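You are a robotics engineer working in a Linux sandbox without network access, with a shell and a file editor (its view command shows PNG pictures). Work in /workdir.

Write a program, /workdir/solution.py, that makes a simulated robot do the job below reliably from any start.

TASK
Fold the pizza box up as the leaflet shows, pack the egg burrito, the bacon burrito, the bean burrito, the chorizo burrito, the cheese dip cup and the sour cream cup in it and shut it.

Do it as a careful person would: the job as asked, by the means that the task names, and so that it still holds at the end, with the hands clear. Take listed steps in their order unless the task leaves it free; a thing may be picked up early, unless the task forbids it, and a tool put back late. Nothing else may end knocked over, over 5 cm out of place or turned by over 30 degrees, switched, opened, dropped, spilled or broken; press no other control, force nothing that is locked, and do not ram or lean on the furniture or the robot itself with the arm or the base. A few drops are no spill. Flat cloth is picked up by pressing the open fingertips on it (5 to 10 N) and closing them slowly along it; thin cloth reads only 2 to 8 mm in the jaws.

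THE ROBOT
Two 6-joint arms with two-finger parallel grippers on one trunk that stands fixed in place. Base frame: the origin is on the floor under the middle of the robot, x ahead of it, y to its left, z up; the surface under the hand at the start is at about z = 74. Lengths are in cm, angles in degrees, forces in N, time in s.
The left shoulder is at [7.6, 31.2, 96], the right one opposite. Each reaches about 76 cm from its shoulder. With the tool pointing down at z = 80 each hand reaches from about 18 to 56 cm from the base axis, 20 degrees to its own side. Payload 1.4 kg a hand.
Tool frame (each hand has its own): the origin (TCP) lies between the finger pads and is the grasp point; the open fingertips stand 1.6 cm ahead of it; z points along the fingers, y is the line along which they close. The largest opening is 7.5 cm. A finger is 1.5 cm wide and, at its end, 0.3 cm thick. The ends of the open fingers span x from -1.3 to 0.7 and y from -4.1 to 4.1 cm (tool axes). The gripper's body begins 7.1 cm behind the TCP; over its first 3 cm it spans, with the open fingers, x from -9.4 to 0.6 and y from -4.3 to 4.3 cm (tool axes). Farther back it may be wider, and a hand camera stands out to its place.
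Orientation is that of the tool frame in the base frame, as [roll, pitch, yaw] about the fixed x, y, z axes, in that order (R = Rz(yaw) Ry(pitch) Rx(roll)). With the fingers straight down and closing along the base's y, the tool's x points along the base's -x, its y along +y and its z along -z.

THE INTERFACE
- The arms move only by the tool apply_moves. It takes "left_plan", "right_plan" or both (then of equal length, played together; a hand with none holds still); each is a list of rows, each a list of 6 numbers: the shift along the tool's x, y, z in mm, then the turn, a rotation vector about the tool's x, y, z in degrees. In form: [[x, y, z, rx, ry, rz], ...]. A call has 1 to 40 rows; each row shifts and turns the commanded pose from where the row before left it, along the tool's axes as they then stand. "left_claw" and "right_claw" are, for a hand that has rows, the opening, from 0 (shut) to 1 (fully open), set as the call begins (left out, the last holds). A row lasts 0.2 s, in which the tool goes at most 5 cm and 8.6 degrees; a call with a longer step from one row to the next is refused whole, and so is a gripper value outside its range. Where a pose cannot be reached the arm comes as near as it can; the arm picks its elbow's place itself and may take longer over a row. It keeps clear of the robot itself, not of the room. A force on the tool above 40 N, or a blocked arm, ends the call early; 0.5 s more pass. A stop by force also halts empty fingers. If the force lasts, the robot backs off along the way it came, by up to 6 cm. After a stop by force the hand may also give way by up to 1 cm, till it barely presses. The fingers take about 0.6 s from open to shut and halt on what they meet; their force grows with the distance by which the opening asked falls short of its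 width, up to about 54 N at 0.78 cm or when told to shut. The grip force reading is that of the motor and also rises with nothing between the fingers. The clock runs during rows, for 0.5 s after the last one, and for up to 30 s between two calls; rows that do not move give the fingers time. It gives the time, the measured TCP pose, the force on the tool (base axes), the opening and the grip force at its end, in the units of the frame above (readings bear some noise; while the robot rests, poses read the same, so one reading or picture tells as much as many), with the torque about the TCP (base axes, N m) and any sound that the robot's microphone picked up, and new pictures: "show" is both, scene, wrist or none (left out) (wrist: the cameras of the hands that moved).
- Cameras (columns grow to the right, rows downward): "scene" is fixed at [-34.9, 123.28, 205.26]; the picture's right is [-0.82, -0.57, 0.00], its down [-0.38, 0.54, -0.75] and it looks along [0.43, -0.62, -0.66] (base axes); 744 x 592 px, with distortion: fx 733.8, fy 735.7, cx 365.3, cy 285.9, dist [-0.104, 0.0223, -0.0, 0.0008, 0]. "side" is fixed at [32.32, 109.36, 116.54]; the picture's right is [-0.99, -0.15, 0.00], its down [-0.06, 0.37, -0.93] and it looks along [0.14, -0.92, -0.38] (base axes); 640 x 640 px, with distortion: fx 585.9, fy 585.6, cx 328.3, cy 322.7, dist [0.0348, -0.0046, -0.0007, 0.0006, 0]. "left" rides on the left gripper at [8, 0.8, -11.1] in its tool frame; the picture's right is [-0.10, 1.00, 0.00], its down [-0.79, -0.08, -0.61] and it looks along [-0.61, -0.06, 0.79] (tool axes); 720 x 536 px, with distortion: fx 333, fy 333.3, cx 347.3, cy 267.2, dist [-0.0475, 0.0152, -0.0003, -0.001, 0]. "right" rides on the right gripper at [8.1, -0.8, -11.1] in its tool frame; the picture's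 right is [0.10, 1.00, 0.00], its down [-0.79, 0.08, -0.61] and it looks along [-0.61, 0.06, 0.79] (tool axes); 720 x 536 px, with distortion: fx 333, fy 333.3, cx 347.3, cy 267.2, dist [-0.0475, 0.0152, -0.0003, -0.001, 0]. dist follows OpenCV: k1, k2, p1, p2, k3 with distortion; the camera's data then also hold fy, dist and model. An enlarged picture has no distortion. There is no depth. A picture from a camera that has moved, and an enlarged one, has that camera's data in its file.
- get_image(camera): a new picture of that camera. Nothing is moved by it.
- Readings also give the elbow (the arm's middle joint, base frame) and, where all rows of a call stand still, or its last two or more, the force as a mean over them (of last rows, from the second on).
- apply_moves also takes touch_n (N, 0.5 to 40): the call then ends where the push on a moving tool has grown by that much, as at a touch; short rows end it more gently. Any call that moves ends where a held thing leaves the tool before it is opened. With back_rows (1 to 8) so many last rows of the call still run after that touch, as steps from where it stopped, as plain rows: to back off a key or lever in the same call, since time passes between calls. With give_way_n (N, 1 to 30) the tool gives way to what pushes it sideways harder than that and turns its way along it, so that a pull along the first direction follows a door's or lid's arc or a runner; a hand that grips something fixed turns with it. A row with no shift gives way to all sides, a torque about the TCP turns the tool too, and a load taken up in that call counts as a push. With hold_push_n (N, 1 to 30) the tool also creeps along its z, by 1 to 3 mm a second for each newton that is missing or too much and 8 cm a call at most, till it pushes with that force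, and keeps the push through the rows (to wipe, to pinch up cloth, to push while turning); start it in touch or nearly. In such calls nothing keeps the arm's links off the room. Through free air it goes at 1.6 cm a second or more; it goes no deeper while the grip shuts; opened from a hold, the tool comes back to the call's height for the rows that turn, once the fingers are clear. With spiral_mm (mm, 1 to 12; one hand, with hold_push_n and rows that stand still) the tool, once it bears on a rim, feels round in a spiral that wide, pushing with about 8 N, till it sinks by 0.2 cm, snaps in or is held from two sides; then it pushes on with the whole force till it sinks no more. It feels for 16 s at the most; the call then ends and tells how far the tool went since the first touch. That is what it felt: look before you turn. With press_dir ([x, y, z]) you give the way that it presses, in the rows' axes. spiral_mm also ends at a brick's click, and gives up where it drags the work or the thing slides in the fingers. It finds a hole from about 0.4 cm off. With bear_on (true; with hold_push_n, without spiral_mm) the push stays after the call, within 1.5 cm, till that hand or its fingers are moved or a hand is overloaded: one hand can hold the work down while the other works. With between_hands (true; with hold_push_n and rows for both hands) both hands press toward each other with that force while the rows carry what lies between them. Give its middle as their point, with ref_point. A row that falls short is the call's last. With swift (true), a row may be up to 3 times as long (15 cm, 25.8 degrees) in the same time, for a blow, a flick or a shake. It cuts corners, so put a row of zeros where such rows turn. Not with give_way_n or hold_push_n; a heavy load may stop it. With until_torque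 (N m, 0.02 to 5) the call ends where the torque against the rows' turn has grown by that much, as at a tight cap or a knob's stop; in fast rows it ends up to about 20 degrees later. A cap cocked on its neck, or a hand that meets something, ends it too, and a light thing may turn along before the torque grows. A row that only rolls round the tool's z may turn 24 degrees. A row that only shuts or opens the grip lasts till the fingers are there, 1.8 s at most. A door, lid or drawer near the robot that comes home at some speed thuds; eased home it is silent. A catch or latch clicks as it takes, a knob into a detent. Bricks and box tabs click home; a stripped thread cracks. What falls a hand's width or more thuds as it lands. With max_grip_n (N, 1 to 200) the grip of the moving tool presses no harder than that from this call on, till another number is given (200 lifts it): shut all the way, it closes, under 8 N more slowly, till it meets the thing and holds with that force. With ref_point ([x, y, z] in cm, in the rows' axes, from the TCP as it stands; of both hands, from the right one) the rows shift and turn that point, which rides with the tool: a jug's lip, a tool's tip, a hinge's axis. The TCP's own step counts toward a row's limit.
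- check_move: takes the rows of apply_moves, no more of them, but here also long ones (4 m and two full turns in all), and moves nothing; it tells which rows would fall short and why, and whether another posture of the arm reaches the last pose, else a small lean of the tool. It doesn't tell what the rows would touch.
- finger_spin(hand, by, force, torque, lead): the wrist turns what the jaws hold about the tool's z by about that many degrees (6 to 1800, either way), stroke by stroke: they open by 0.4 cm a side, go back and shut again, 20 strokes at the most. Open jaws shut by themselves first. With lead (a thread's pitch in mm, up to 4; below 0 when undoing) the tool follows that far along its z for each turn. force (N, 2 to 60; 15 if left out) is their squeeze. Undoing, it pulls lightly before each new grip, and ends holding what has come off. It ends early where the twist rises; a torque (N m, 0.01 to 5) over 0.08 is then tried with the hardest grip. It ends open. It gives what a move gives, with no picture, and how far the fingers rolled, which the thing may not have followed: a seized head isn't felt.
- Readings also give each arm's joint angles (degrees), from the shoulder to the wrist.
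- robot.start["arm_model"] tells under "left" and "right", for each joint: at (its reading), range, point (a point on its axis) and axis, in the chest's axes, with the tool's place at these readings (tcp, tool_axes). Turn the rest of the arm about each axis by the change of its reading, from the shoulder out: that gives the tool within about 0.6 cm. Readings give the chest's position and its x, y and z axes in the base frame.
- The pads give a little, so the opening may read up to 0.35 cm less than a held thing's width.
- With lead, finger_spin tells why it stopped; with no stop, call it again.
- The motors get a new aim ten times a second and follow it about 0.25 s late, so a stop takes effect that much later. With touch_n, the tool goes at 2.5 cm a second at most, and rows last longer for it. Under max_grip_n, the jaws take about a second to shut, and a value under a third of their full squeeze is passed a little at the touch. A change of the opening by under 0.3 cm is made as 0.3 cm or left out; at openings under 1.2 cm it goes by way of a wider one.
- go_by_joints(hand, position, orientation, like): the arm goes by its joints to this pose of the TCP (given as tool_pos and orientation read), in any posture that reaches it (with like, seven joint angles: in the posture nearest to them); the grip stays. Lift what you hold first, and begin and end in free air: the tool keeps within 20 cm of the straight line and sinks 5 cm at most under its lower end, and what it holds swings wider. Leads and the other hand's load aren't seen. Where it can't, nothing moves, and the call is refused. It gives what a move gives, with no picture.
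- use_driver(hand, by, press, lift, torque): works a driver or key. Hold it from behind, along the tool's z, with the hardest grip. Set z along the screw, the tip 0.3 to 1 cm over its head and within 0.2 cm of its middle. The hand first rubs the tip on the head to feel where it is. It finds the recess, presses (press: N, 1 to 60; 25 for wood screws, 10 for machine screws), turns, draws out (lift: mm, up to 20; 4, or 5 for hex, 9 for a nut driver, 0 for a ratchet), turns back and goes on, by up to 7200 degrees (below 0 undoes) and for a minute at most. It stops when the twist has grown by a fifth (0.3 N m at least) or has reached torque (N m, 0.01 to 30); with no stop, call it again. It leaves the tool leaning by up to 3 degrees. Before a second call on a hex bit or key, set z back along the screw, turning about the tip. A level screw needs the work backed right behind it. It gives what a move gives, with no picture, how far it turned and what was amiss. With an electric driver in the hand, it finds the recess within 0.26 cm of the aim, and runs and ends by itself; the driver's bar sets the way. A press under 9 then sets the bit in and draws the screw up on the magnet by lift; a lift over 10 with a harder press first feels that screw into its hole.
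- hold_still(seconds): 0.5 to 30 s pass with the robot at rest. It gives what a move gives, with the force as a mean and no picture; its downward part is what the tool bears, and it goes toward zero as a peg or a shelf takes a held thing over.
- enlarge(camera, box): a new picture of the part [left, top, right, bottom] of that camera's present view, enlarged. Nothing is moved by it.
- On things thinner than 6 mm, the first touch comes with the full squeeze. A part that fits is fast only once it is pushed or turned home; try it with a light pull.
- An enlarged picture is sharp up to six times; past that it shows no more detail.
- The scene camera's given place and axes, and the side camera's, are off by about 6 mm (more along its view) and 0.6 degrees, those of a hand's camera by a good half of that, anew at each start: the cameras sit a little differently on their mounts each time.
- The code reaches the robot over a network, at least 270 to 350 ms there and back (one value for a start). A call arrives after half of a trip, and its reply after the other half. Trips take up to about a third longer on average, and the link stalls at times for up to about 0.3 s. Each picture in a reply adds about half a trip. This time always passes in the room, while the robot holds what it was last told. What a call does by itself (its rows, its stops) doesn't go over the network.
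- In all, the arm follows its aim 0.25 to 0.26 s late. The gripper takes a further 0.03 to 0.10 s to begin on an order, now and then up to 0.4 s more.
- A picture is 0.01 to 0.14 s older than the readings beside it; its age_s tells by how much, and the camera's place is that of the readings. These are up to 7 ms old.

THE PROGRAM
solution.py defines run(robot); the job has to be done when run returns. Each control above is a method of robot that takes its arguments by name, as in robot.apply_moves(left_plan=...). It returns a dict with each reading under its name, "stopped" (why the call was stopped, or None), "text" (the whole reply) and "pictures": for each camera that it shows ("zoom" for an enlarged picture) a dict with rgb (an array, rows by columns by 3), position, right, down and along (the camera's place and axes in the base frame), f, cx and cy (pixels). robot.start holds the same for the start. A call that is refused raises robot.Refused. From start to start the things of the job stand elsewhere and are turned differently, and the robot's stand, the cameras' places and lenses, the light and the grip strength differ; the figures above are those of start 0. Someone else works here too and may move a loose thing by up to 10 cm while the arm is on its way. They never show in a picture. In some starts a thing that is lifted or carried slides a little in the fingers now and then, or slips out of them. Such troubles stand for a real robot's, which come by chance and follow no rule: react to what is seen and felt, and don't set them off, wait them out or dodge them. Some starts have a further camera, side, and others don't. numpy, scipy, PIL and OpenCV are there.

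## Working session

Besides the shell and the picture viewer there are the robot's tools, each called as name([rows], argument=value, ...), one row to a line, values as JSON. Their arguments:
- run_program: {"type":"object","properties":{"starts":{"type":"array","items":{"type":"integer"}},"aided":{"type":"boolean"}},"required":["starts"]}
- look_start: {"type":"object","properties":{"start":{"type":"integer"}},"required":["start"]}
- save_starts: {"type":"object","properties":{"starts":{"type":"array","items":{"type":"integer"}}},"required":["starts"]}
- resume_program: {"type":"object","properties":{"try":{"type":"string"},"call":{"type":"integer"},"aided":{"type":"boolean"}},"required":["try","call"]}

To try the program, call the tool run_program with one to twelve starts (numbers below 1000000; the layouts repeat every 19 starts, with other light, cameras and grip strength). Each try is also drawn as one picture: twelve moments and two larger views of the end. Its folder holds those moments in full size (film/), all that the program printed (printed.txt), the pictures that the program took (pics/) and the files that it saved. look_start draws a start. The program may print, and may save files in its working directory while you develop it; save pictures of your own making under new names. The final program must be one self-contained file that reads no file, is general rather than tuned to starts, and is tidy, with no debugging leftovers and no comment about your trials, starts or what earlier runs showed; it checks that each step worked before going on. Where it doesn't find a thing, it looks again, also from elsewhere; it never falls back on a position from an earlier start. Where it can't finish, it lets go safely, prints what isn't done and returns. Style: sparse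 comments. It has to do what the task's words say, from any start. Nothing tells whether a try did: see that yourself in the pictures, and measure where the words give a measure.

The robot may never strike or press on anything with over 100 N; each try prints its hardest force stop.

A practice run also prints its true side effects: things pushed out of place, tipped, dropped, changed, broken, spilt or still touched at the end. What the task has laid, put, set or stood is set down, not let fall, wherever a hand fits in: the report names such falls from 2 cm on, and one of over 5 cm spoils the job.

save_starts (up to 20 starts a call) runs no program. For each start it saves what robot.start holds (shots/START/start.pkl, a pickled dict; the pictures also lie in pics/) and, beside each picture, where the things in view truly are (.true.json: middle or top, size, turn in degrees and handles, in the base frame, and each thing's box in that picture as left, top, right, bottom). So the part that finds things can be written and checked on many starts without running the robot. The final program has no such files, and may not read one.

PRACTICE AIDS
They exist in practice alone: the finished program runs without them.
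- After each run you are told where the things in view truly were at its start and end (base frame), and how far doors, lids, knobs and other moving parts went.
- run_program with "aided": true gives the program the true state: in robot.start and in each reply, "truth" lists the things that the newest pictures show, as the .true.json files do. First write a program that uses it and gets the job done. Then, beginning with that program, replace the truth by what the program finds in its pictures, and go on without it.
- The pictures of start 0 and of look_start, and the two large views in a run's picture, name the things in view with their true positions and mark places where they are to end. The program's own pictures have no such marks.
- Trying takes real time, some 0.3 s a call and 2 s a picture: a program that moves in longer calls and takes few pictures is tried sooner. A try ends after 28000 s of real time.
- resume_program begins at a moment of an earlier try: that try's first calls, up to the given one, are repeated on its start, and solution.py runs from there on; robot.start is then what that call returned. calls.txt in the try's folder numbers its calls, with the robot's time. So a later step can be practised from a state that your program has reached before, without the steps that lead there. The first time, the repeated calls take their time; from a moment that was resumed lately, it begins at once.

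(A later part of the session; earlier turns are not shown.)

```bash
cd /workdir; cat dev/src/6_hands.py; cat dev/src/4_cell.py
```

```text
# ---------------------------------------------------------------- handling card

# Points along the edges of the two shut fingers.
SHUT_FINGERS = np.array([(x, side * (.3 + .3 * back), 1.6 - back) for back in np.arange(0, 6, .5)
                         for x in (.55, -1. - .25 * back - .07 * back ** 2) for side in (-1, 1)])
# Where the fingers push on a panel, how far they overfold it, and with how many newtons at most.
SWEEPS = {'near side': ((-3, 4.3), 158, 13), 'far side': ((3, 4.3), 158, 13),
          'near wing': ((13.5, 3.1), 165, 16), 'far wing': ((-13.5, 3.1), 165, 16)}
# Where a panel may be pinched, from which slants and cants, and the angles between which it is turned.
PINCHES = {'near wing': ([(17.2, 2.7)], (-90, -75, -60, -45, -30), (0, -12, 12), 45, 105),
           'far wing': ([(-17.2, 2.7)], (90, 75, 60, 45, 30), (0, -12, 12), 45, 105),
           'flap': ([(0, 2.5), (-4, 2.5), (4, 2.5)], (0, -20, 20, -40, 40), (0, -12, 12), 0, 105),
           **{ear: ([(3.4 * side, 3.9)], np.array([-90, -82, -98, -74, -106]) * side, (0,), -45, 148)
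              for ear, side in zip(EARS, (1, -1, -1, 1))}}


def at_rest(angle):
    """Where a crease springs back to from this angle."""
    return .62 * angle - 10


class Hands(Eyes):
    """Ways of holding, shifting and creasing the card."""

    def frames_of(self, panel, angles):
        states = np.tile(self.angles, (len(angles), 1))
        states[:, NAMES.index(panel)] = angles
        return self.box @ panel_frames(states)[:, NAMES.index(panel)]

    def press_way(self, arm, alongs, newtons, avoid=(), blocks=()):
        """The way of a shut hand that holds the card down, clear of the other hand's poses; earlier places are preferred."""
        R, lean = stances()
        v, u = grid(alongs, (0, -4, 4))
        spots = at(self.box, np.column_stack([u, v, u * 0 + .3]))
        ways = touch(spots[:, None, None] + np.outer([7, 0], UP), R[:, None]).reshape(-1, 2, 4, 4)
        cost = lean * .02 + abs(v - alongs[0])[:, None] * .25
        best, score = self.choose(arm, ways, cost.ravel(), np.outer([0, -newtons], UP), others=avoid, free=2, blocks=blocks)
        return score, ways[best]

    def press(self, arm, plan, newtons):
        way = self.viable(arm, plan)
        self.travel(arm, way[0], 0)
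        self.move(arm, [pose(UP * 1.2) @ way[1], pose(UP * -.5) @ way[1], arm.pushing(way[1], -UP * newtons)], (1, 4, 7))
        return way[1]

    def lift_off(self, arm, opening=None, height=6.):
        """Stop pushing, let go and back away upward."""
        here = arm.pose
        self.move(arm, here, 3)
        if opening is not None:
            self.set_grip(arm, opening)
        outward = turn(UP, arm.bearing(pos(here))) @ V
        lean = np.arange(0, 31, 5.)
        ways = pose(pos(here) + UP * height * np.array([[.5], [1]]), turn(-outward, np.outer(lean, [.5, 1])) @ rot(here))
        room = self.own_room(arm, ways, arm.opening, None)[0].min(1)
        self.move(arm, ways[(np.minimum(room, .5) - lean * .01).argmax()])

    def wall_way(self, arm, walls, alongs, moves=(), others=None):
        """The way of a hand that pinches one of the standing walls from above and can follow the moves."""
        spots = [(self.frames_of(wall, [self.angle(wall)])[0], along * (1 if wall == 'near side' else -1))
                 for wall in walls for along in alongs]
        which, sign, lean = grid(range(len(spots)), (90, -90), range(-42, 43, 7))
        point = np.array([at(frame, np.array([along, 3.5, 0])) for frame, along in spots])[which.astype(int)]
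        heading = np.array([yaw_of(frame) for frame, _ in spots])[which.astype(int)]
        grips = pose(point, upright(heading + 90 + sign) @ turn(V, lean))
        ways = np.array([pose(UP * 6), np.eye(4), *moves]) @ grips[:, None]
        best, score = self.choose(arm, ways, abs(lean) * .02 + which % len(alongs) * .1, -UP * 8,
                                  others=others, opening=4., skip=[*walls, *FRONT[1:]])
        return score, ways[best]

    def grip_wall(self, arm, plan):
        way = self.viable(arm, plan)
        self.travel(arm, way[0], 4.)
        grip = self.aim(arm, way)[1]
        self.move(arm, grip, 4)
        self.move(arm, grip, 6, 0, 25)
        if arm.opening < .08:
            raise Failed('the fingers missed the wall')
        return grip

    def box_room(self, spots):
        """How far the card keeps from the leaflet and the loose things at these spots."""
        points = at(flat(*np.transpose(spots))[:, None], at(panel_frames(self.angles)[EDGE_PANEL], EDGE_POINT)[::3])
        return min(block_gap(points, 0, block).min() for block in [self.leaflet, *self.item_blocks()])

    def best_spot(self, spots, merit):
        """The spot for the box where merit() is highest; earlier spots are preferred."""
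        place, here, scores = self.place, self.spot, []
        least = min(.5, self.box_room([here]) - .3)
        for i, spot in enumerate(spots):
            self.place = place_of(spot)
            room = self.box_room([spot])
            clear = room > least and self.box_room(np.linspace(here, spot, 5)) > least
            footing = min(room, 3) * .5 + min(self.inland(spot) - 9, 0)
            scores.append(merit() + footing - i * .02 if clear else room - 999)
        self.place = place
        return spots[int(np.argmax(scores))]

    def carry(self, arm, spot, newtons=0):
        """Move the box, held by a wall, to the spot and bear down on it."""
        grips = flat(*np.linspace(self.spot, spot, 4).T) @ inverse(self.box) @ arm.pose
        self.move(arm, [*(pose(UP * .3) @ grips), arm.pushing(grips[-1], -UP * newtons)], speed=1.5, swing=2.)
        self.place = place_of(spot)

    def drag(self, shift):
        """Slide the card over the table under the fingertips."""
        plans = {arm: self.press_way(arm, (4, 0, 9, 20), 10) for arm in self.arms}
        arm = max(self.arms, key=lambda a: min(plans[a][0], self.own_room(a, pose(shift) @ plans[a][1][1], 0, [])[0]))
        self.park(self.other(arm))
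        start = self.press(arm, plans[arm], 10)
        self.move(arm, arm.pushing(pose(shift) @ start, unit(shift) * 4.3 - UP * 10), speed=.8)
        self.place[:2] += pos(arm.pose)[:2] - pos(start)[:2]
        self.lift_off(arm)
        self.inspect(arm)

    def shift_box(self, spot):
        """Take the box by a standing wall and move it to the spot; with no wall to take, drag it."""
        if norm((spot - self.spot) / [1, 1, 2]) < 1.2:
            return
        walls = [wall for wall in ('front', *SIDES) if self.angle(wall) > (80 if wall == 'front' else 55)]
        moves = flat(*np.linspace(self.spot, spot, 3)[1:].T) @ inverse(self.box)
        plans = {arm: self.wall_way(arm, walls, (0, 5, -5), moves, []) if walls else (-99, None) for arm in self.arms}
        arm = max(self.arms, key=lambda a: plans[a][0])
        if plans[arm][0] < -20:
            return self.drag((spot - self.spot) * [1, 1, 0])
        self.park(self.other(arm))
        self.grip_wall(arm, plans[arm])
        self.carry(arm, spot)
        self.lift_off(arm, 4.)
        self.inspect(arm)

    def arrange(self, merit, spots):
        """Shift the box to one of the spots if the next step has too little room where it is."""
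        if merit() < -2 or self.misses % 3 == 2:
            self.shift_box(self.best_spot(spots, merit))

    def against(self, panel, angles, spot, R):
        """Poses (by stance, then by angle) in which the shut fingers lie against the panel's outer face."""
        frames = self.frames_of(panel, angles)
        local = np.swapaxes(rot(frames), -1, -2) @ R[:, None]
        points = (SHUT_FINGERS - TIP) @ np.swapaxes(local, -1, -2) + [*spot, 0]
        outline = OUTLINES[NAMES.index(panel)]
        side, offset = np.roll(outline, -1, 0) - outline, points[..., None, :2] - outline
        over = (side[:, 0] * offset[..., 1] - side[:, 1] * offset[..., 0] > 0).all(-1)
        depth = np.where(over, points[..., 2], 0).max(-1) + CARD
        return frames @ touch(np.array([*spot, 0]) - UP * depth[..., None], local), frames[:, :3, 2]

    def sweep_way(self, arm, panel, others=None):
        """The way of a shut hand that comes down behind the panel and overfolds it, and the panel's normals."""
        spot, last, most = SWEEPS[panel]
        R, lean = stances((0, 10, 20, 30, 40), 15)
        facing = R[:, :, 0] @ self.frames_of(panel, [90])[0, :3, 2]
        cost = lean * .02 - facing + 3 * abs(R[:, :, 2] @ self.box[:3, 1] + .4 * arm.side)
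        ways, normals = self.against(panel, np.linspace(max(self.angle(panel), 55), last, 10), spot, R)
        ways[:, :2, 2, 3] += np.maximum(TABLE + 1.5 - at(ways[:, :2], TIP)[..., 2], 0)
        entry = pose(unit(normals[0] * [1, 1, 0]) * -1.6 + np.outer([4.5, 0], UP))
        ways = np.concatenate([entry @ ways[:, :1], ways], 1)
        forces = np.vstack([np.zeros((2, 3)), normals * np.array([1, 1.5, 2, 2.5, 3, 3.5, 4.5, 6, 9, 13])[:, None]])
        best, score = self.choose(arm, ways, cost, forces, others=others, skip=[panel])
        return score, ways[best], normals

    def overfold(self, arm, panel):
        """Push the panel far past upright, harder wherever the hand lags, so that it springs back to upright."""
        *plan, normals = self.sweep_way(arm, panel)
        way = self.viable(arm, plan)
        self.travel(arm, way[0], 0)
        way = self.aim(arm, way, PANELS[panel][0])
        self.settle(arm, way[1])
        step, astray, newtons, most = 0, np.zeros(3), 1., SWEEPS[panel][2]
        for _ in range(24):
            self.move(arm, arm.within(arm.pushing(pose(astray) @ way[step + 2], normals[step] * newtons)), 2)
            miss = at(way[step + 2], TIP) - at(arm.pose, TIP)
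            lag = miss @ normals[step]
            astray = np.clip(astray + .5 * (miss - lag * normals[step]), -1.5, 1.5)
            if lag < (.2 if step == 9 else .8) or newtons >= most:
                if step == 9:
                    break
                step += 1
            newtons = np.clip(newtons + min(lag * 1.5, 2), 0, most)
        self.move(arm, way[[-4, -6, -8]], 2)
        self.lift_off(arm, height=7.)
        self.expect(panel, 87)

    def pinch_way(self, arm, panel, others=None):
        """The way of a hand that takes the panel by its faces and turns it: in, round, back and out."""
        spots, slants, cants, first, top = PINCHES[panel]
        first = max(first, self.angle(panel))
        which, slant, sign, cant = grid(range(len(spots)), slants, (90, -90), cants)
        R = turn(UP, slant) @ turn(U, 90 + cant) @ turn(UP, sign + 90)
        grips = touch(np.array([(*spot, 0) for spot in spots])[which.astype(int)], R, TIP * .6)
        angles = np.linspace(first, top, 7)
        ways = self.frames_of(panel, [first, first, *angles[1:], at_rest(top), at_rest(top)]) @ grips[:, None]
        lying = self.frames_of(panel, [self.angle(panel)] * 2) @ grips[:, None]
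        ways[:, :2] = touch(at(lying, TIP * .6), rot(ways[:, :2]), TIP * .6)
        ways[:, [0, -1]] = ways[:, [0, -1]] @ pose(UP * -5)
        best, score = self.choose(arm, ways, abs(slant - slants[0]) * .02 + abs(cant) * .05 + which * .1,
                                  others=others, opening=1., skip=[panel], free=6)
        return score, ways[best]

    def pinch_fold(self, arm, panel):
        way = self.viable(arm, self.pinch_way(arm, panel))
        self.travel(arm, way[0], 6.3 if panel in WINGS else 4.5)
        way = self.aim(arm, way, PANELS[panel][0])
        self.move(arm, way[1], 4)
        self.move(arm, way[1], 6, 0, 20 if panel in EARS else 40)
        if arm.opening < .08:
            self.set_grip(arm, 4.)
            self.move(arm, way[0], 3)
            if panel in EARS:
                # An ear that stands over card shows no outline, so it may be farther in than it looks.
                self.expect(panel, 62 if self.angle(panel) < 45 else 20)
            raise Failed(f'the fingers missed the {panel}')
        self.expect(panel, at_rest(PINCHES[panel][-1]))
        self.move(arm, way[2:-2], 2)
        self.move(arm, [*way[-4:-6:-1], way[-2]])
        self.set_grip(arm, 2.5)
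        self.move(arm, way[-1], 3)


class Astride:
    """An open hand set across a crease. Points are in the crease's frame (along, outward, up) and place one fingertip."""

    def __init__(self, arm, crease, sign, lean, outer=False):
        self.arm, self.crease, self.sign, self.lean = arm, crease, sign, lean
        self.R = turn(UP, 90 - 90 * sign) @ DOWN @ turn(V, lean)
        self.corner, self.side = -.3 - .7 * np.sign(lean), sign if outer else -sign

    def finger(self, width, share=1.):
        return np.stack(np.broadcast_arrays(self.corner, self.side * width / 2 * share, 1.6), -1)

    def pose(self, point, width, roll):
        return self.crease @ touch(point, turn(U, roll) @ self.R, self.finger(width))

    def loaded(self, point, width, roll, down, inward=0., share=1.):
        force = rot(self.crease) @ (0, -inward, -down)
        return self.arm.pushing(self.pose(point, width, roll), force, self.finger(width, share))

    def point(self, like=None):
        """Where the fingertip is, at the height of an earlier point if one is given."""
        point = at(inverse(self.crease) @ self.arm.pose, self.finger(self.arm.opening))
        return point if like is None else np.array([*point[:2], like[2]])
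# ---------------------------------------------------------------- moving about

class Cell:
    """The robot, what is known of the things before it, and safe moves among them."""

    def __init__(self, robot):
        self.robot = robot
        self.left, self.right = self.arms = Arm('left'), Arm('right')
        self.place, self.angles = None, np.zeros(len(NAMES))
        self.items, self.leaflet, self.bare, self.firm, self.packed = {}, None, None, (), []
        self.edge, self.clicks, self.misses = (0., 0.), 0, 0
        self.random = np.random.default_rng(0)
        self.note(robot.start)
        for arm in self.arms:
            self.take_over(arm)

    @property
    def box(self):
        return box_pose(self.place)

    @property
    def spot(self):
        return self.place[[0, 1, 5]]

    def other(self, arm):
        return self.right if arm is self.left else self.left

    def angle(self, panel):
        return self.angles[NAMES.index(panel)]

    def expect(self, panel, angle):
        self.angles[NAMES.index(panel)] = angle

    def frame(self, panel):
        return self.box @ panel_frames(self.angles)[NAMES.index(panel)]

    def inland(self, points):
        """How far points lie beyond the table's near edge."""
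        return points[..., 0] - np.polyval(self.edge, points[..., 1])

    def note(self, reply):
        self.clicks += reply['text'].count('click')
        for arm in self.arms:
            turned = Rotation.from_euler('xyz', reply[arm.name + '_orientation'], degrees=True)
            arm.reading = pose(reply[arm.name + '_tool_pos'], turned.as_matrix())
            arm.opening, arm.grip = reply[arm.name + '_gripper_width'], reply[arm.name + '_gripper_force']
            arm.twist = rot(arm.reading).T @ reply[arm.name + '_wrist_torque']

    def take_over(self, arm):
        """Make the commanded pose a known one."""
        arm.aim = arm.sent = arm.reading
        arm.trail, arm.astray = np.zeros(6), False
        orientation = Rotation.from_matrix(rot(arm.aim)).as_euler('xyz', degrees=True)
        try:
            self.note(self.robot.go_by_joints(hand=arm.name, position=pos(arm.aim).tolist(), orientation=orientation.tolist(),
                                              like=np.insert(arm.joints(arm.aim)[0], 2, 0).tolist()))
        except self.robot.Refused:
            pass

    def move(self, arm, way, rows=None, opening=None, squeeze=None, speed=3., swing=6.5):
        """Lead the tool through the poses. Tells whether it came through without a stop."""
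        way = arm.as_read(np.reshape(way, (-1, 4, 4)))
        aims, last = [], arm.aim
        for goal, least in zip(way, np.broadcast_to(rows or 1, len(way))):
            count = max(least, math.ceil(norm(pos(goal) - pos(last)) / speed),
                        math.ceil(norm(rotvec(rot(last).T @ rot(goal))) / swing))
            aims += list(blend(last, goal, np.arange(1, count + 1) / count))
            last = goal
        options = {} if squeeze is None else {'max_grip_n': squeeze}
        if opening is not None:
            options[arm.name + '_claw'] = float(np.clip(opening / 7.5, 0, 1))
        while aims:
            reply = self.play(arm, aims[:40], options)
            if not reply['stopped']:
                aims = aims[40:]
            elif 'held thing left' in reply['stopped'] and arm.load is None:
                aims = aims[int(re.search(r'row (\d+)', reply['stopped']).group(1)):] or aims[-1:]
            else:
                return False
        return True

    def play(self, arm, aims, options):
        plan, passed = [], []
        for aim in aims:
            passed.append((arm.aim, arm.sent))
            before, q = arm.joints(np.array([arm.aim, aim]))[0]
            arm.trail = np.clip(arm.trail + np.clip((q - before) / .3, -1, 1), -1, 1)
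            goal = arm.links(np.clip(q + arm.trail * FRICTION, LOWEST + .5, HIGHEST - .5))[-1]
            step = inverse(arm.sent) @ goal
            shift, swing = pos(step), rotvec(rot(step))
            share = min(1, 4.9 / max(norm(shift), 1e-6), 8.5 / max(norm(swing), 1e-6))
            plan.append([round(float(x), 4) for x in (*(shift * share * 10), *(swing * share))])
            arm.aim, arm.sent = aim, arm.sent @ pose(shift * share, turn(swing * share, 1.))
        holding = norm(pos(self.other(arm).aim) - pos(self.other(arm).reading)) > 2
        reply = self.robot.apply_moves(**{arm.name + '_plan': plan}, **options)
        self.note(reply)
        if 'now the measured one' in reply['text']:
            for each in self.arms:
                each.aim = each.sent = each.reading
                each.trail, each.astray = np.zeros(6), True
            if holding:
                raise Failed('a stop made both hands give way')
        elif short := re.search(r'out of reach.*?row (\d+)', reply['text']):
            (arm.aim, arm.sent), arm.astray = passed[int(short.group(1)) - 1], True
            if norm(pos(aims[-1]) - pos(arm.aim)) > .3:
                raise Failed(f'the {arm.name} hand could not reach its aim')
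        return reply

    def set_grip(self, arm, opening, squeeze=200, rows=4):
        return self.move(arm, arm.goal, rows, opening, squeeze)

    def settle(self, arm, goal, within=.2):
        """Bring the free tool onto the pose."""
        self.move(arm, goal)
        for _ in range(3):
            miss = pos(goal) - pos(arm.pose)
            if norm(miss) < within or norm(pos(arm.goal) - pos(goal)) > 1:
                break
            self.move(arm, pose(miss * .6) @ arm.goal, 2)

    # ---- clearance

    def panel_blocks(self, skip=(), angles=None):
        if self.place is None:
            return []
        frames = self.box @ panel_frames(self.angles if angles is None else angles)
        return [(frame @ pose((*(outline.max(0) + outline.min(0)) / 2, 0)), np.array([*np.ptp(outline, axis=0) / 2, CARD]))
                for name, frame, outline in zip(NAMES, frames, OUTLINES) if name not in skip]

    def item_blocks(self, skip=()):
        return [(flat(*spot, TABLE + SIZES[name][2] / 2), SIZES[name] / 2)
                for name, spot in self.items.items() if name not in skip]

    def own_room(self, arm, way, opening, others):
        """The room left to the joints' limits, the crossbar and the other arm."""
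        q, slack = arm.joints(way)
        middles, radii = arm.balls(q, opening)
        room = np.minimum((slack - 2) / 3, block_gap(middles, radii, CROSSBAR))
        for block in (CROSSBAR, MAST):
            room = np.minimum(room, block_gap(*arm.balls(q - arm.offsets, opening), block) - .8)
        room = np.minimum(room, (norm((middles - arm.base)[..., :HAND_BALLS, :2]) - radii[:HAND_BALLS]).min(-1) - 11)
        room = np.minimum(room, room * 4)
        if others is None:
            others = [self.other(arm).pose, self.other(arm).goal]
        for T in others:
            other = self.other(arm)
            room = np.minimum(room, ball_gap(middles, radii, *other.balls(other.joints(T)[0], 5.)) - 2.2)
        return room, middles, radii

    def room(self, arm, way, opening=0., skip=(), free=FINGER_BALLS, others=None, blocks=()):
        """The least clearance at each pose, in cm. The first so many balls of the fingers may touch card."""
        room, middles, radii = self.own_room(arm, way, opening, others)
        room = np.minimum(room, (middles[..., TIP_BALLS:, 2] - radii[TIP_BALLS:]).min(-1) - TABLE + 1)
        for block in [*self.item_blocks(skip), *blocks]:
            room = np.minimum(room, block_gap(middles, radii, block) - .4)
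        if self.leaflet is not None:
            room = np.minimum(room, block_gap(middles, radii * 1.3, self.leaflet) - .4)
        for block in self.panel_blocks(skip):
            room = np.minimum(room, block_gap(middles[..., free:, :], radii[free:], block) + .3 * (free > 0))
        return room

    def choose(self, arm, ways, cost, force=None, spot=TIP, others=None, **options):
        """The best of the ways (by stance, then by step) and its score, which is below -20 if it is barred."""
        room = self.room(arm, ways, others=others, **options).min(1)
        if force is not None:
            loaded = self.own_room(arm, arm.pushing(ways, force, spot), options.get('opening', 0.), others)[0]
            room = np.minimum(room, loaded.min(1) + .5)
            cost = cost + 15 * (1 - borne(arm.give(ways, force, spot)[1]).min(1))
        score = np.minimum(room, 2.5) - cost + np.where(room < 0, room * 10 - 30, 0)
        # A step that has failed is tried in a somewhat different stance.
        best = (score + np.random.default_rng(self.misses).random(len(score)) * min(self.misses, 3) * .3).argmax()
        return int(best), score[best]

    def pick_way(self, arm, ways, cost, force=None, **options):
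        best, score = self.choose(arm, ways, cost, force, **options)
        return self.viable(arm, (score, best))

    @staticmethod
    def viable(arm, plan):
        score, way = plan
        if score < -42:
            raise Failed(f'the {arm.name} hand has no room')
        return way

    def travel(self, arm, goal, opening=None):
        """Go through free air to the pose, round whatever is in the way."""
        if norm(pos(arm.aim) - pos(arm.reading)) > 2.5:
            self.move(arm, arm.pose, 4)
        if arm.astray:
            self.take_over(arm)
        if opening is not None and opening < arm.opening - 1 and self.room(arm, goal, arm.opening, free=0) < 1:
            self.set_grip(arm, opening)
        start, end = arm.joints(np.array([arm.goal, goal]))[0]
        wide = max(arm.opening, opening or 0)
        shares = np.linspace(0, 1, 9)[:, None]
        for scatter in (0, 8, 16, 28, 40):
            count = 120 if scatter else 1
            noise = self.random.normal(size=(count, 2, 6)) * [1, .7, .7, 1, .8, .8] * scatter
            noise += self.random.normal(size=(count, 1, 6)) * scatter * .7 + np.array([0, -.5, -.3, 0, 0, 0]) * scatter
            vias = start + (end - start) * np.array([[.25], [.75]]) + noise
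            knots = np.concatenate([np.tile(start, (count, 1, 1)), vias, np.tile(end, (count, 1, 1))], 1)
            q = (knots[:, :-1, None] + (knots[:, 1:] - knots[:, :-1])[:, :, None] * shares).reshape(count, -1, 6)
            way = arm.links(np.clip(q, LOWEST + arm.offsets, HIGHEST + arm.offsets))[-1]
            room = np.minimum(self.room(arm, way, wide, free=0), pos(way)[..., 2] - TABLE - 2)
            # Close to either end, the way need not be roomier than that end is.
            need = np.minimum(room[:, :1] - .3 + .35 * norm(pos(way) - pos(way[:, :1])),
                              room[:, -1:] - .3 + .35 * norm(pos(way) - pos(way[:, -1:])))
            short = np.maximum(np.minimum(need, 1.8) - room, 0).max(1)
            best = (short * 100 + norm(np.diff(pos(way), axis=1)).sum(1) + .1 * norm(np.diff(q, axis=1)).sum(1)).argmin()
            if short[best] < .02 * scatter + .01:
                break
        else:
            raise Failed(f'no free way for the {arm.name} hand')
        knots, way = np.clip(knots[best], LOWEST + arm.offsets + 1, HIGHEST + arm.offsets - 1), []
        for a, b in zip(knots, knots[1:]):
            ends = arm.links(np.array([a, b]))[-1]
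            count = math.ceil(max(abs(b - a).max() / 5, norm(pos(ends[1]) - pos(ends[0])) / 2.6, .1))
            way += list(arm.links(a + (b - a) * np.arange(1, count + 1)[:, None] / count)[-1])
        if not self.move(arm, way, opening=opening,
                         squeeze=None if opening is None else 200, speed=4., swing=7.5):
            raise Failed(f'the {arm.name} hand was stopped on its way')

    def park(self, arm):
        """Out to the arm's own side, clear of the work."""
        if pos(arm.pose)[1] * arm.side > 38 and pos(arm.pose)[2] > 94:
            return
        x, y, z = grid((26, 30), (40, 46, 52), (96, 102))
        spots = np.column_stack([x, y * arm.side, z])
        ways = pose(spots, upright(arm.bearing(spots) + 180))[:, None]
        self.travel(arm, ways[self.choose(arm, ways, abs(y - 46) * .02, opening=7.5, free=0)[0], 0])
```

```bash
cd /workdir; cat dev/src/9_pack.py; cat dev/src/5_eyes.py
```

```text
# ---------------------------------------------------------------- the food

# Where each thing goes in the box frame.
BERTHS = dict(zip(BURRITOS + CUPS, [(-2.9, 7.6), (-2.9, 3.), (-2.9, -1.6), (-2.9, -6.2), (6., 4.2), (6., -3.6)]))


def grasps(name):
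    """Tool poses for taking and for setting down a thing that stands at the origin, and what speaks against each."""
    if name in BURRITOS:
        heading, pitch, roll = grid((0, 180), range(-54, 55, 6), range(-48, 49, 6))
    else:
        heading, pitch, roll = grid(range(0, 360, 10), range(-55, 56, 5), (0, -9, 9, -17, 17))
    R = turn(UP, heading) @ turn(U, roll) @ turn(V, pitch) @ DOWN
    middle = UP * (1.8 if name in BURRITOS else 2.4)
    depth = np.minimum(.8, (1.65 - 2 * sin(abs(roll))) / cos(roll)) if name in BURRITOS else 1 / cos(pitch)
    spot = TIP - np.outer(depth, UP)
    level = turn(UP, heading) @ turn(V, pitch) @ DOWN
    return touch(middle, R, spot), touch(middle, level, spot), (pitch / 30) ** 2 + (roll / (20 if name in BURRITOS else 8)) ** 2


def core_of(name):
    """The middles of balls that fill the thing."""
    return np.outer((-3.5, 0, 3.5) if name in BURRITOS else (0,), U) + UP * 1.9


def graded(room, cost):
    return np.minimum(room, 1.5) - cost + np.where(room < 0, room * 10 - 30, 0)


class Packer(Lid):
    """Moving the food."""

    def taking(self, arm, name, spot):
        """The score of each grasp for taking the thing up at the spot."""
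        holds, _, cost = grasps(name)
        grips = flat(*spot) @ holds
        ways = np.stack([grips @ pose(UP * -7), grips, pose(UP * 3) @ grips], 1)
        return graded(self.room(arm, ways, 6., skip=[name], free=0, others=[]).min(1), cost)

    def ease(self, name):
        return max(self.taking(arm, name, self.items[name]).max() for arm in self.arms)

    def setting(self, arm, name, rests, berth):
        """The score of each of the tool's poses for setting the thing down."""
        ways = pose(np.outer([8, .9] if berth else [4, 0], UP)) @ rests[:, None]
        skip = [name, *(self.packed if berth else ())]
        return graded(self.room(arm, ways, 4.7 if berth else 6., skip=skip, free=6 * berth, others=[]).min(1), 0)

    def transfer_plan(self, name, spots, berth):
        """The best hand, grasp, spot and last pose for moving the thing; earlier spots are preferred."""
        (holds, rests, _), plans = grasps(name), []
        for arm in self.arms:
            taking = self.taking(arm, name, self.items[name])
            few = np.argsort(-taking)[:400]
            for i, spot in enumerate(spots if taking.max() > -60 else ()):
                for extra in (0, 180) if name in BURRITOS else range(0, 360, 45):
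                    ends = flat(*spot + UP * extra) @ rests[few]
                    scores = taking[few] + self.setting(arm, name, ends, berth) - i * .1
                    plans.append((scores.max(), arm, holds[few[scores.argmax()]], spot, ends[scores.argmax()]))
        score, arm, *plan = max(plans, key=lambda one: one[0], default=(-99, self.right))
        return arm, *self.viable(arm, (score, plan))

    def recheck(self, arm, name):
        """Look at the thing from the hand that is about to take it."""
        view, known = self.view(arm), self.items[name]
        spot, like = find_item(view, name, known, 12, self.leaflet)
        change = np.array([*(spot - known)[:2], (spot[2] - known[2] + 90) % 180 - 90])
        line = unit(pos(view.camera()) - (*known[:2], TABLE + 3))
        if line[2] < .7 and like < (.3 if self.misses < 2 else .6):
            return
        if like < .3 or norm(change / [1, 1, 8]) > 3:
            self.seek(name)
            raise Failed(f'the {name} has moved')
        if line[2] < .7:
            # A grazing view tells little about the distance.
            along = unit(line * [1, 1, 0])
            change -= along * (change @ along) * (1 - line[2] ** 2)
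        self.items[name] = known + change

    def take(self, arm, name, hold):
        """Grip the thing. A hand that is rolled sets its lower finger on the table and slides it up to the thing."""
        self.travel(arm, flat(*self.items[name]) @ hold @ pose(UP * -7), 7.)
        arm.bias = np.zeros(3)
        self.recheck(arm, name)
        grip = flat(*self.items[name]) @ hold
        rolled = abs(grip[2, 1]) > .3
        across = grip[:3, 1] * np.sign(grip[2, 1]) * rolled
        outward = unit(across * [1, 1, 0])
        above = pose(across * 1.5 - outward * 1.8) @ grip @ pose(UP * -3.5)
        self.move(arm, above @ pose(UP * -.5), opening=7. if rolled else 6.2)
        self.settle(arm, above)
        self.move(arm, arm.goal @ pose(UP * 3.5), 6)
        if rolled:
            self.move(arm, pose(outward * 2.4) @ arm.goal, 6)
            self.move(arm, arm.pushing(pose(outward * .6) @ grip, -UP * 1.5), 5, 5.)
        self.move(arm, arm.goal, 9, 0, 5.5)
        arm.load = np.column_stack([at(inverse(hold), core_of(name)), np.full(len(core_of(name)), 2.2)])

    def deliver(self, arm, end, berth):
        """Lift the held thing and lower it at its end pose. Tells whether it got there."""
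        with suppress(Failed):
            if self.move(arm, pose(UP * 3.5 - arm.pose[:3, 2] * [5, 5, 0]) @ arm.pose, 6) and arm.opening > 3:
                self.travel(arm, pose(UP * (8 if berth else 3)) @ end)
                self.settle(arm, pose(UP * (3.9 if berth else 3.1)) @ (self.aim(arm, end) if berth else end))
                return arm.opening > 3 and self.move(arm, pose(UP * -3) @ arm.goal, 5)
        return False

    def transfer(self, name, spots, berth=False):
        if self.ease(name) < .5:
            self.seek(name)
        arm, hold, spot, end = self.transfer_plan(name, spots, berth)
        self.park(self.other(arm))
        self.take(arm, name, hold)
        source = self.items.pop(name)
        done = self.deliver(arm, end, berth)
        if not done and arm.opening > 3:
            self.deliver(arm, flat(*source) @ hold, False)
        arm.load, self.items[name] = None, spot if done else np.array([*pos(arm.pose)[:2], source[2]])
        self.set_grip(arm, arm.opening + .7 if done and berth else 6.2)
        self.move(arm, pose(UP * 7) @ arm.goal, 4)
        if not done:
            self.seek(name)
            raise Failed(f'the {name} did not get to its place')
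        return arm

    def work_blocks(self):
        """Where the card and the hands go while the box is folded."""
        blocks = [(flat(*spot) @ pose(V * 9.5), np.array([18, 33.5, 9])) for spot in np.linspace(self.spot, FLAT_SPOT, 4)]
        return blocks + [(flat(38, 9, 0), np.array([22, 39, 9]))]

    def in_the_way(self):
        return [name for name, spot in self.items.items()
                if min(block_gap(at(flat(*spot), core_of(name)), 2.2, block) for block in self.work_blocks()) < 0]

    def set_aside(self, name, blocks):
        """Move the thing to a free part of the table within easy reach, outside the blocks."""
        side = 1 if self.items[name][1] > 8 else -1
        spots = np.column_stack(grid(range(24, 60, 2), np.arange(20, 64, 2) * side, range(0, 180, 30 if name in BURRITOS else 180)))
        cores = at(flat(*spots.T)[:, None], core_of(name))
        gap = np.min([block_gap(cores, 2.2, block) for block in [self.leaflet, *self.item_blocks([name])]], 0)
        outside = np.min([block_gap(cores, 2.2, block) for block in blocks], 0)
        x, y, _ = np.moveaxis(at(flat(*spots.T)[:, None], RING * 7.5) - GROUND[0, 0], -1, 0).round().astype(int)
        cost = (np.maximum(abs(norm(spots[:, :2] - (6, 30 * side)) - 40) - 5, 0) * .2 + norm(spots[:, :2] - self.items[name][:2]) * .04
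                + np.maximum(4.5 - gap, 0) * 3 + np.maximum(1.5 - outside, 0) * 4
                + np.maximum(12 - self.bare[x, y].sum(1), 0) ** 2 * .5 + 100 * (gap < 1))
        self.transfer(name, spots[np.argsort(cost)[:12:2]])

    def clear_one(self):
        self.set_aside(max(self.in_the_way(), key=self.ease), self.work_blocks())

    def berth(self, name):
        return np.array([*at(self.box, np.array([*BERTHS[name], 0]))[:2], self.place[5]])

    def pack(self, name):
        """Put the thing in its berth; one that is hard to reach is first fetched nearer and taken anew."""
        if self.ease(name) < -1:
            self.set_aside(name, [(self.box @ pose(V * 9.5), np.array([15, 27, 9]))])
        arm = self.transfer(name, [self.berth(name)], True)
        if find_item(self.view(arm), name, self.items[name], 2.5, self.leaflet)[1] < .1:
            self.seek(name)
        if norm((self.items[name] - self.berth(name))[:2]) < 2.5:
            self.packed.append(name)
# ---------------------------------------------------------------- looking

# High poses of the left hand for a look round: x, y, z, lean and where it points to.
LOOKOUTS = ((29, 28, 98, 5, -35), (33, 12, 99, 12, -15), (32, 24, 100, 38, -10), (34, 44, 100, 24, 0), (28, 46, 98, 0, 20))
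GROUND = np.column_stack(grid(range(0, 90), range(-80, 80), [TABLE])).reshape(90, 160, 3)


def merit(fits):
    return sum(fit.agree - fit.disagree for fit in fits)


def near_edge(bare):
    """The line along which the table begins, from a map of where it was seen."""
    y = np.arange(-55, 56)
    first = (bare[:-2] & bare[1:-1] & bare[2:])[:, y + 80].argmax(0) - .5
    lines = np.column_stack(grid(np.linspace(-.15, .15, 31), np.arange(5, 35, .5)))
    beyond = first - lines[:, :1] * y - lines[:, 1:]
    return lines[(np.maximum(1.2 - abs(beyond), 0) - .3 * (beyond > 1.2)).sum(1).argmax()]


def in_sight(cameras, points):
    """How well each hand camera sees each point; the fingers hide part of the picture's lower half."""
    local = at(inverse(cameras)[:, None], points)
    across, down = np.moveaxis(local[..., :2] / np.maximum(local[..., 2:], 1), -1, 0)
    return ((abs(across) < 1) & (down > -.76)) * np.where(down < -.15, 1, .4 * (down < .3))


class Eyes(Cell):
    """Finding the things, and keeping the model of the box true."""

    def view(self, arm):
        view = View(self.robot.get_image(camera=arm.name)['pictures'][arm.name], arm)
        arm.mount = view.mount
        for each in self.arms:
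            view.hide(*each.balls(each.joints(each.pose)[0], each.opening))
        return view

    def watch(self, arm, point, distance, heading=None):
        """A view from a hand that points at the point."""
        R, lean = stances((0, 12, 24, 36, 48))
        farther = np.array([0, 5, 11.])[:, None]
        ways = touch(point, R, UP * (distance + farther[..., None])).reshape(-1, 1, 4, 4)
        if heading is None:
            steep = unit(pos(ways @ arm.mount) - point)[..., 2].reshape(len(farther), -1)
            cost = norm(rotvec(rot(arm.pose).T @ R)) * .004 + 6 * (1 - steep)
        else:
            cost = 2 - 2 * R[:, :, 0] @ turn(UP, heading)[:, 0]
        self.travel(arm, ways[self.pick_way(arm, ways, (lean * .03 + farther * .15 + cost).ravel(), opening=7.5, free=0), 0], 7.5)
        return self.view(arm)

    def look_round(self, aside=0.):
        views = []
        for arm in self.arms:
            self.park(self.other(arm))
            for x, y, z, lean, toward in LOOKOUTS:
                goal = pose((x, y * arm.side, z), upright(180 + toward * arm.side + aside, lean, toward * arm.side + aside))
                if self.room(arm, goal[None], 7.5, free=0)[0] > 0:
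                    self.travel(arm, goal, 7.5)
                    views.append(self.view(arm))
        return views

    def tune(self, views):
        """Calibrate both arms on views of the flat blank. Tells whether most of the views agree afterwards."""
        for arm in self.arms:
            shifts = [shift for shift in (mount_shift(view) for view in views if view.arm is arm) if shift is not None]
            arm.shift = np.median(shifts, 0) if shifts else arm.shift
        spread = np.concatenate([[3, 3, 3, 1.5, 1.5, 1], np.zeros(6 + len(NAMES))])
        for first in (0, 2, 4):
            state = np.concatenate([np.zeros(6), self.place, self.angles])
            fits = [(view, fit_box(view, state, spread, (40, 28, 20, 14, 10, 7, 5, 3.5, 2.5, 2, 1.6)[first:])) for view in views]
            fits = [(view, fit) for view, fit in fits if fit.agree > 60 and fit.disagree < .25 * fit.agree]
            self.place = calibrate(self.arms, fits, self.place)
            for view in views:
                view.locate()
        errors = [[norm(fit.state[3:6]) for view, fit in fits if view.arm is arm] for arm in self.arms]
        return all(len(error) > 1 and np.percentile(error, 75) < 1.1 for error in errors)

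    def explore(self):
        """Find the blank, the leaflet and the food, and calibrate the arms."""
        for aside in (0, 20, -20):
            views = self.look_round(aside)
            for arm in self.arms:
                table = np.hstack([view.sample(GROUND[28:72, 28:140].reshape(-1, 3)) for view in views if view.arm is arm])
                table = table[:2, table[2] > -.45]
                arm.white[:2] += np.median(table[:, table[0] < np.percentile(table[0], 10) + .15], 1)
            start = np.concatenate([place_of((40, 0, 0)), self.angles])
            self.place = cover_box(views, start, np.concatenate([[4, 5, 0, 0, 0, 10], self.angles * 0]), self.random)[:6]
            self.tune(views)
            foot, sketches = find_leaflet(views)
            if sketches < 5:
                continue
            self.leaflet = flat(*foot) @ LEAFLET @ pose(U * 15.5), np.array([15.5, 21.3, .3])
            for arm, along in ((self.right, (-15, 12)), (self.left, (33, 12))):
                for u, v, heading in ((-12, along[0], 140), (12, along[0], 90), (12, along[1], 220), (-12, along[1], 270)):
                    views.append(self.watch(arm, at(self.box, (u, v, 0)), 11, heading * arm.side))
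                self.park(arm)
            if self.tune(views):
                break
        else:
            raise Failed('the blank and the leaflet could not be made out')
        self.leaflet = flat(*find_leaflet(views)[0]) @ LEAFLET @ pose(U * 15.5), self.leaflet[1]
        self.items = {name: self.guesses(views, name)[0] for name in SIZES}
        warmth, _, light, _ = np.stack([view.sample(GROUND) for view in views], 1)
        self.bare = np.where(np.isfinite(light), np.where((light > -.55) & (warmth > -.09), 1, -1), 0).sum(0) > 0
        self.edge = near_edge(self.bare)
        for name in SIZES:
            self.seek(name, views)

    def guesses(self, views, name):
        """Where the views show the thing, the likeliest spot first."""
        found, guesses = [find_item(view, name, (47, 0), (35, 70), self.leaflet) for view in views], []
        for spot, _ in sorted(found, key=lambda one: -one[1] * sum(like ** 4 for other, like in found if norm((other - one[0])[:2]) < 3)):
            if all(norm((spot - other)[:2]) > 4 for other in guesses):
                guesses.append(spot)
        return guesses[:3]

    def confirm(self, name, guess, least=.55):
        arm = self.left if guess[1] > 5 else self.right
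        if self.other(arm).side * pos(self.other(arm).pose)[1] < 30:
            self.park(self.other(arm))
        for distance in (13, 18):
            spot, like = find_item(self.watch(arm, (*guess[:2], TABLE + 2), distance), name, guess, 13, self.leaflet)
            if like > least:
                self.items[name] = spot
                if norm((spot - guess)[:2]) < 4:
                    return True
                guess = spot
        return False

    def seek(self, name, views=()):
        """Find a thing by a close look: where it was last seen, else wherever a look round shows it."""
        if name in self.items and self.confirm(name, self.items[name]):
            return
        for aside, least in ((0, .55), (20, .48), (-20, .4)):
            views = views or self.look_round(aside)
            if any(self.confirm(name, guess, least) for guess in self.guesses(views, name)):
                return
            views = ()
        raise Failed(f'the {name} could not be found')

    def spread(self, loose=()):
        """How far the box's place and angles may be from what is thought."""
        stirred = (self.angles > 4) | np.isin(NAMES, EARS) & (max(map(self.angle, SIDES)) > 80)
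        held = [*self.firm, *(('back', 'lid') if abs(self.place[3]) > 1 else ())]
        angles = np.where(np.isin(NAMES, loose), 15, 3 * stirred) * ~np.isin(NAMES, held)
        return np.array([1, 1, 0, 0, 0, 2, *angles], float)

    def match(self, views, start, spread):
        state, spread = np.concatenate([np.zeros(6), start]), np.concatenate([[.5, .5, .5, .25, .25, .25], spread])
        return [fit_box(view, state, spread) for view in views]

    def adopt(self, view, fits):
        """Take the box's place and angles from the fits, and the arm's error from that of the last view."""
        free = 6 + np.flatnonzero(np.diag(fits[0].doubt)[6:])
        weights = [np.linalg.inv(fit.doubt[np.ix_(free, free)]) for fit in fits]
        state = fits[-1].state.copy()
        state[free] = np.linalg.solve(sum(weights), sum(weight @ fit.state[free] for weight, fit in zip(weights, fits)))
        self.place, self.angles = state[PLACE], np.maximum(state[ANGLES], LEAST)
        view.arm.bias = rot(view.tool) @ state[3:6]

    def aim(self, arm, way, panel='base'):
        """Look from the start of a way, and fit the way to where the panel is seen."""
        view, before, start = self.view(arm), self.frame(panel), np.concatenate([self.place, self.angles])
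        fits = self.match([view], start, self.spread())
        if fits[0].disagree > .35 * fits[0].agree + 10:
            others = self.match([view], cover_box([view], start, self.spread(), self.random), self.spread())
            fits = others if merit(others) > max(merit(fits), 0) + 30 else fits
        if fits[0].agree > 20 and merit(fits) > 0:
            self.adopt(view, fits)
        moved = self.frame(panel) @ inverse(before) @ way
        if norm(pos(moved) - pos(way)).max() > 2.5:
            raise Failed('the box has moved')
        return moved

    def telling(self, cameras, panel):
        """The share of the panel that each camera would see against the table, were its fold not as thought."""
        i = NAMES.index(panel)
        otherwise = np.where(np.isin(NAMES, panel), 60 * (self.angles[i] < 20), self.angles)
        frames = self.box @ panel_frames(np.array([self.angles, otherwise]))
        shares = 0
        for one, other in (frames, frames[::-1]):
            points = at(one[i], CORNERS[i, :4] * .75 + CORNERS[i, :4].mean(0) * .25)
            depths = card_depth(other, (points - pos(cameras)[:, None]).reshape(-1, 3), np.repeat(pos(cameras), 4, 0))
            shares = shares + (np.isinf(depths).reshape(-1, 4) * in_sight(cameras, points)).mean(1) / 2
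        return shares

    def overlook(self, arm, panels, earlier):
        """A view that takes in the base and the panels, from another side than the earlier ones."""
        corners = at((self.box @ panel_frames(self.angles))[:, None], CORNERS[:, :4])
        points = corners[np.isin(NAMES, ['base', *(panels or SIDES)])].reshape(-1, 3)
        R, lean = stances((0, 12, 24, 36, 48))
        far = np.array([26, 32, 38, 46.])[:, None, None]
        ways = touch(points.mean(0), R, (8 - .3 * far) * U + (far - 11) * UP).reshape(-1, 4, 4)
        cameras = np.array([*(view.camera() for view in earlier), *(ways @ arm.mount)])
        cost = 14 * (1 - in_sight(cameras, points).mean(1))
        for panel in panels:
            shares = self.telling(cameras, panel)
            cost -= 16 / len(panels) * np.minimum(shares + shares[:len(earlier)].sum() / 2, .3)
        for camera in cameras[:len(earlier)]:
            cost += np.maximum(3 - norm(pos(cameras) - pos(camera)) / 8, 0)
        cost = cost[len(earlier):] + np.tile(lean * .02 + norm(rotvec(rot(arm.pose).T @ R)) * .004, len(far))
        self.travel(arm, ways[self.pick_way(arm, ways[:, None], cost - cost.min(), opening=7.5, free=0)], 7.5)
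        return self.view(arm)

    def inspect(self, arm, *panels):
        """Gauge the box, and above all these panels, from two sides or more."""
        views = []
        for count in (2, 3, 4):
            while len(views) < count:
                views.append(self.overlook(arm, panels, views))
            spread = self.spread(panels if count == 2 else [name for name, angle in zip(NAMES, self.angles) if angle > 4 or name in panels])
            start = cover_box(views, np.concatenate([self.place, self.angles]), spread * (count - 1), self.random)
            for _ in range(2):
                fits = self.match(views, start, np.minimum(spread, 8))
                self.adopt(views[-1], fits)
                start = np.concatenate([self.place, self.angles])
            if merit(fits) > max(60, (1.05 - .1 * count) * sum(fit.agree for fit in fits)):
                return
```

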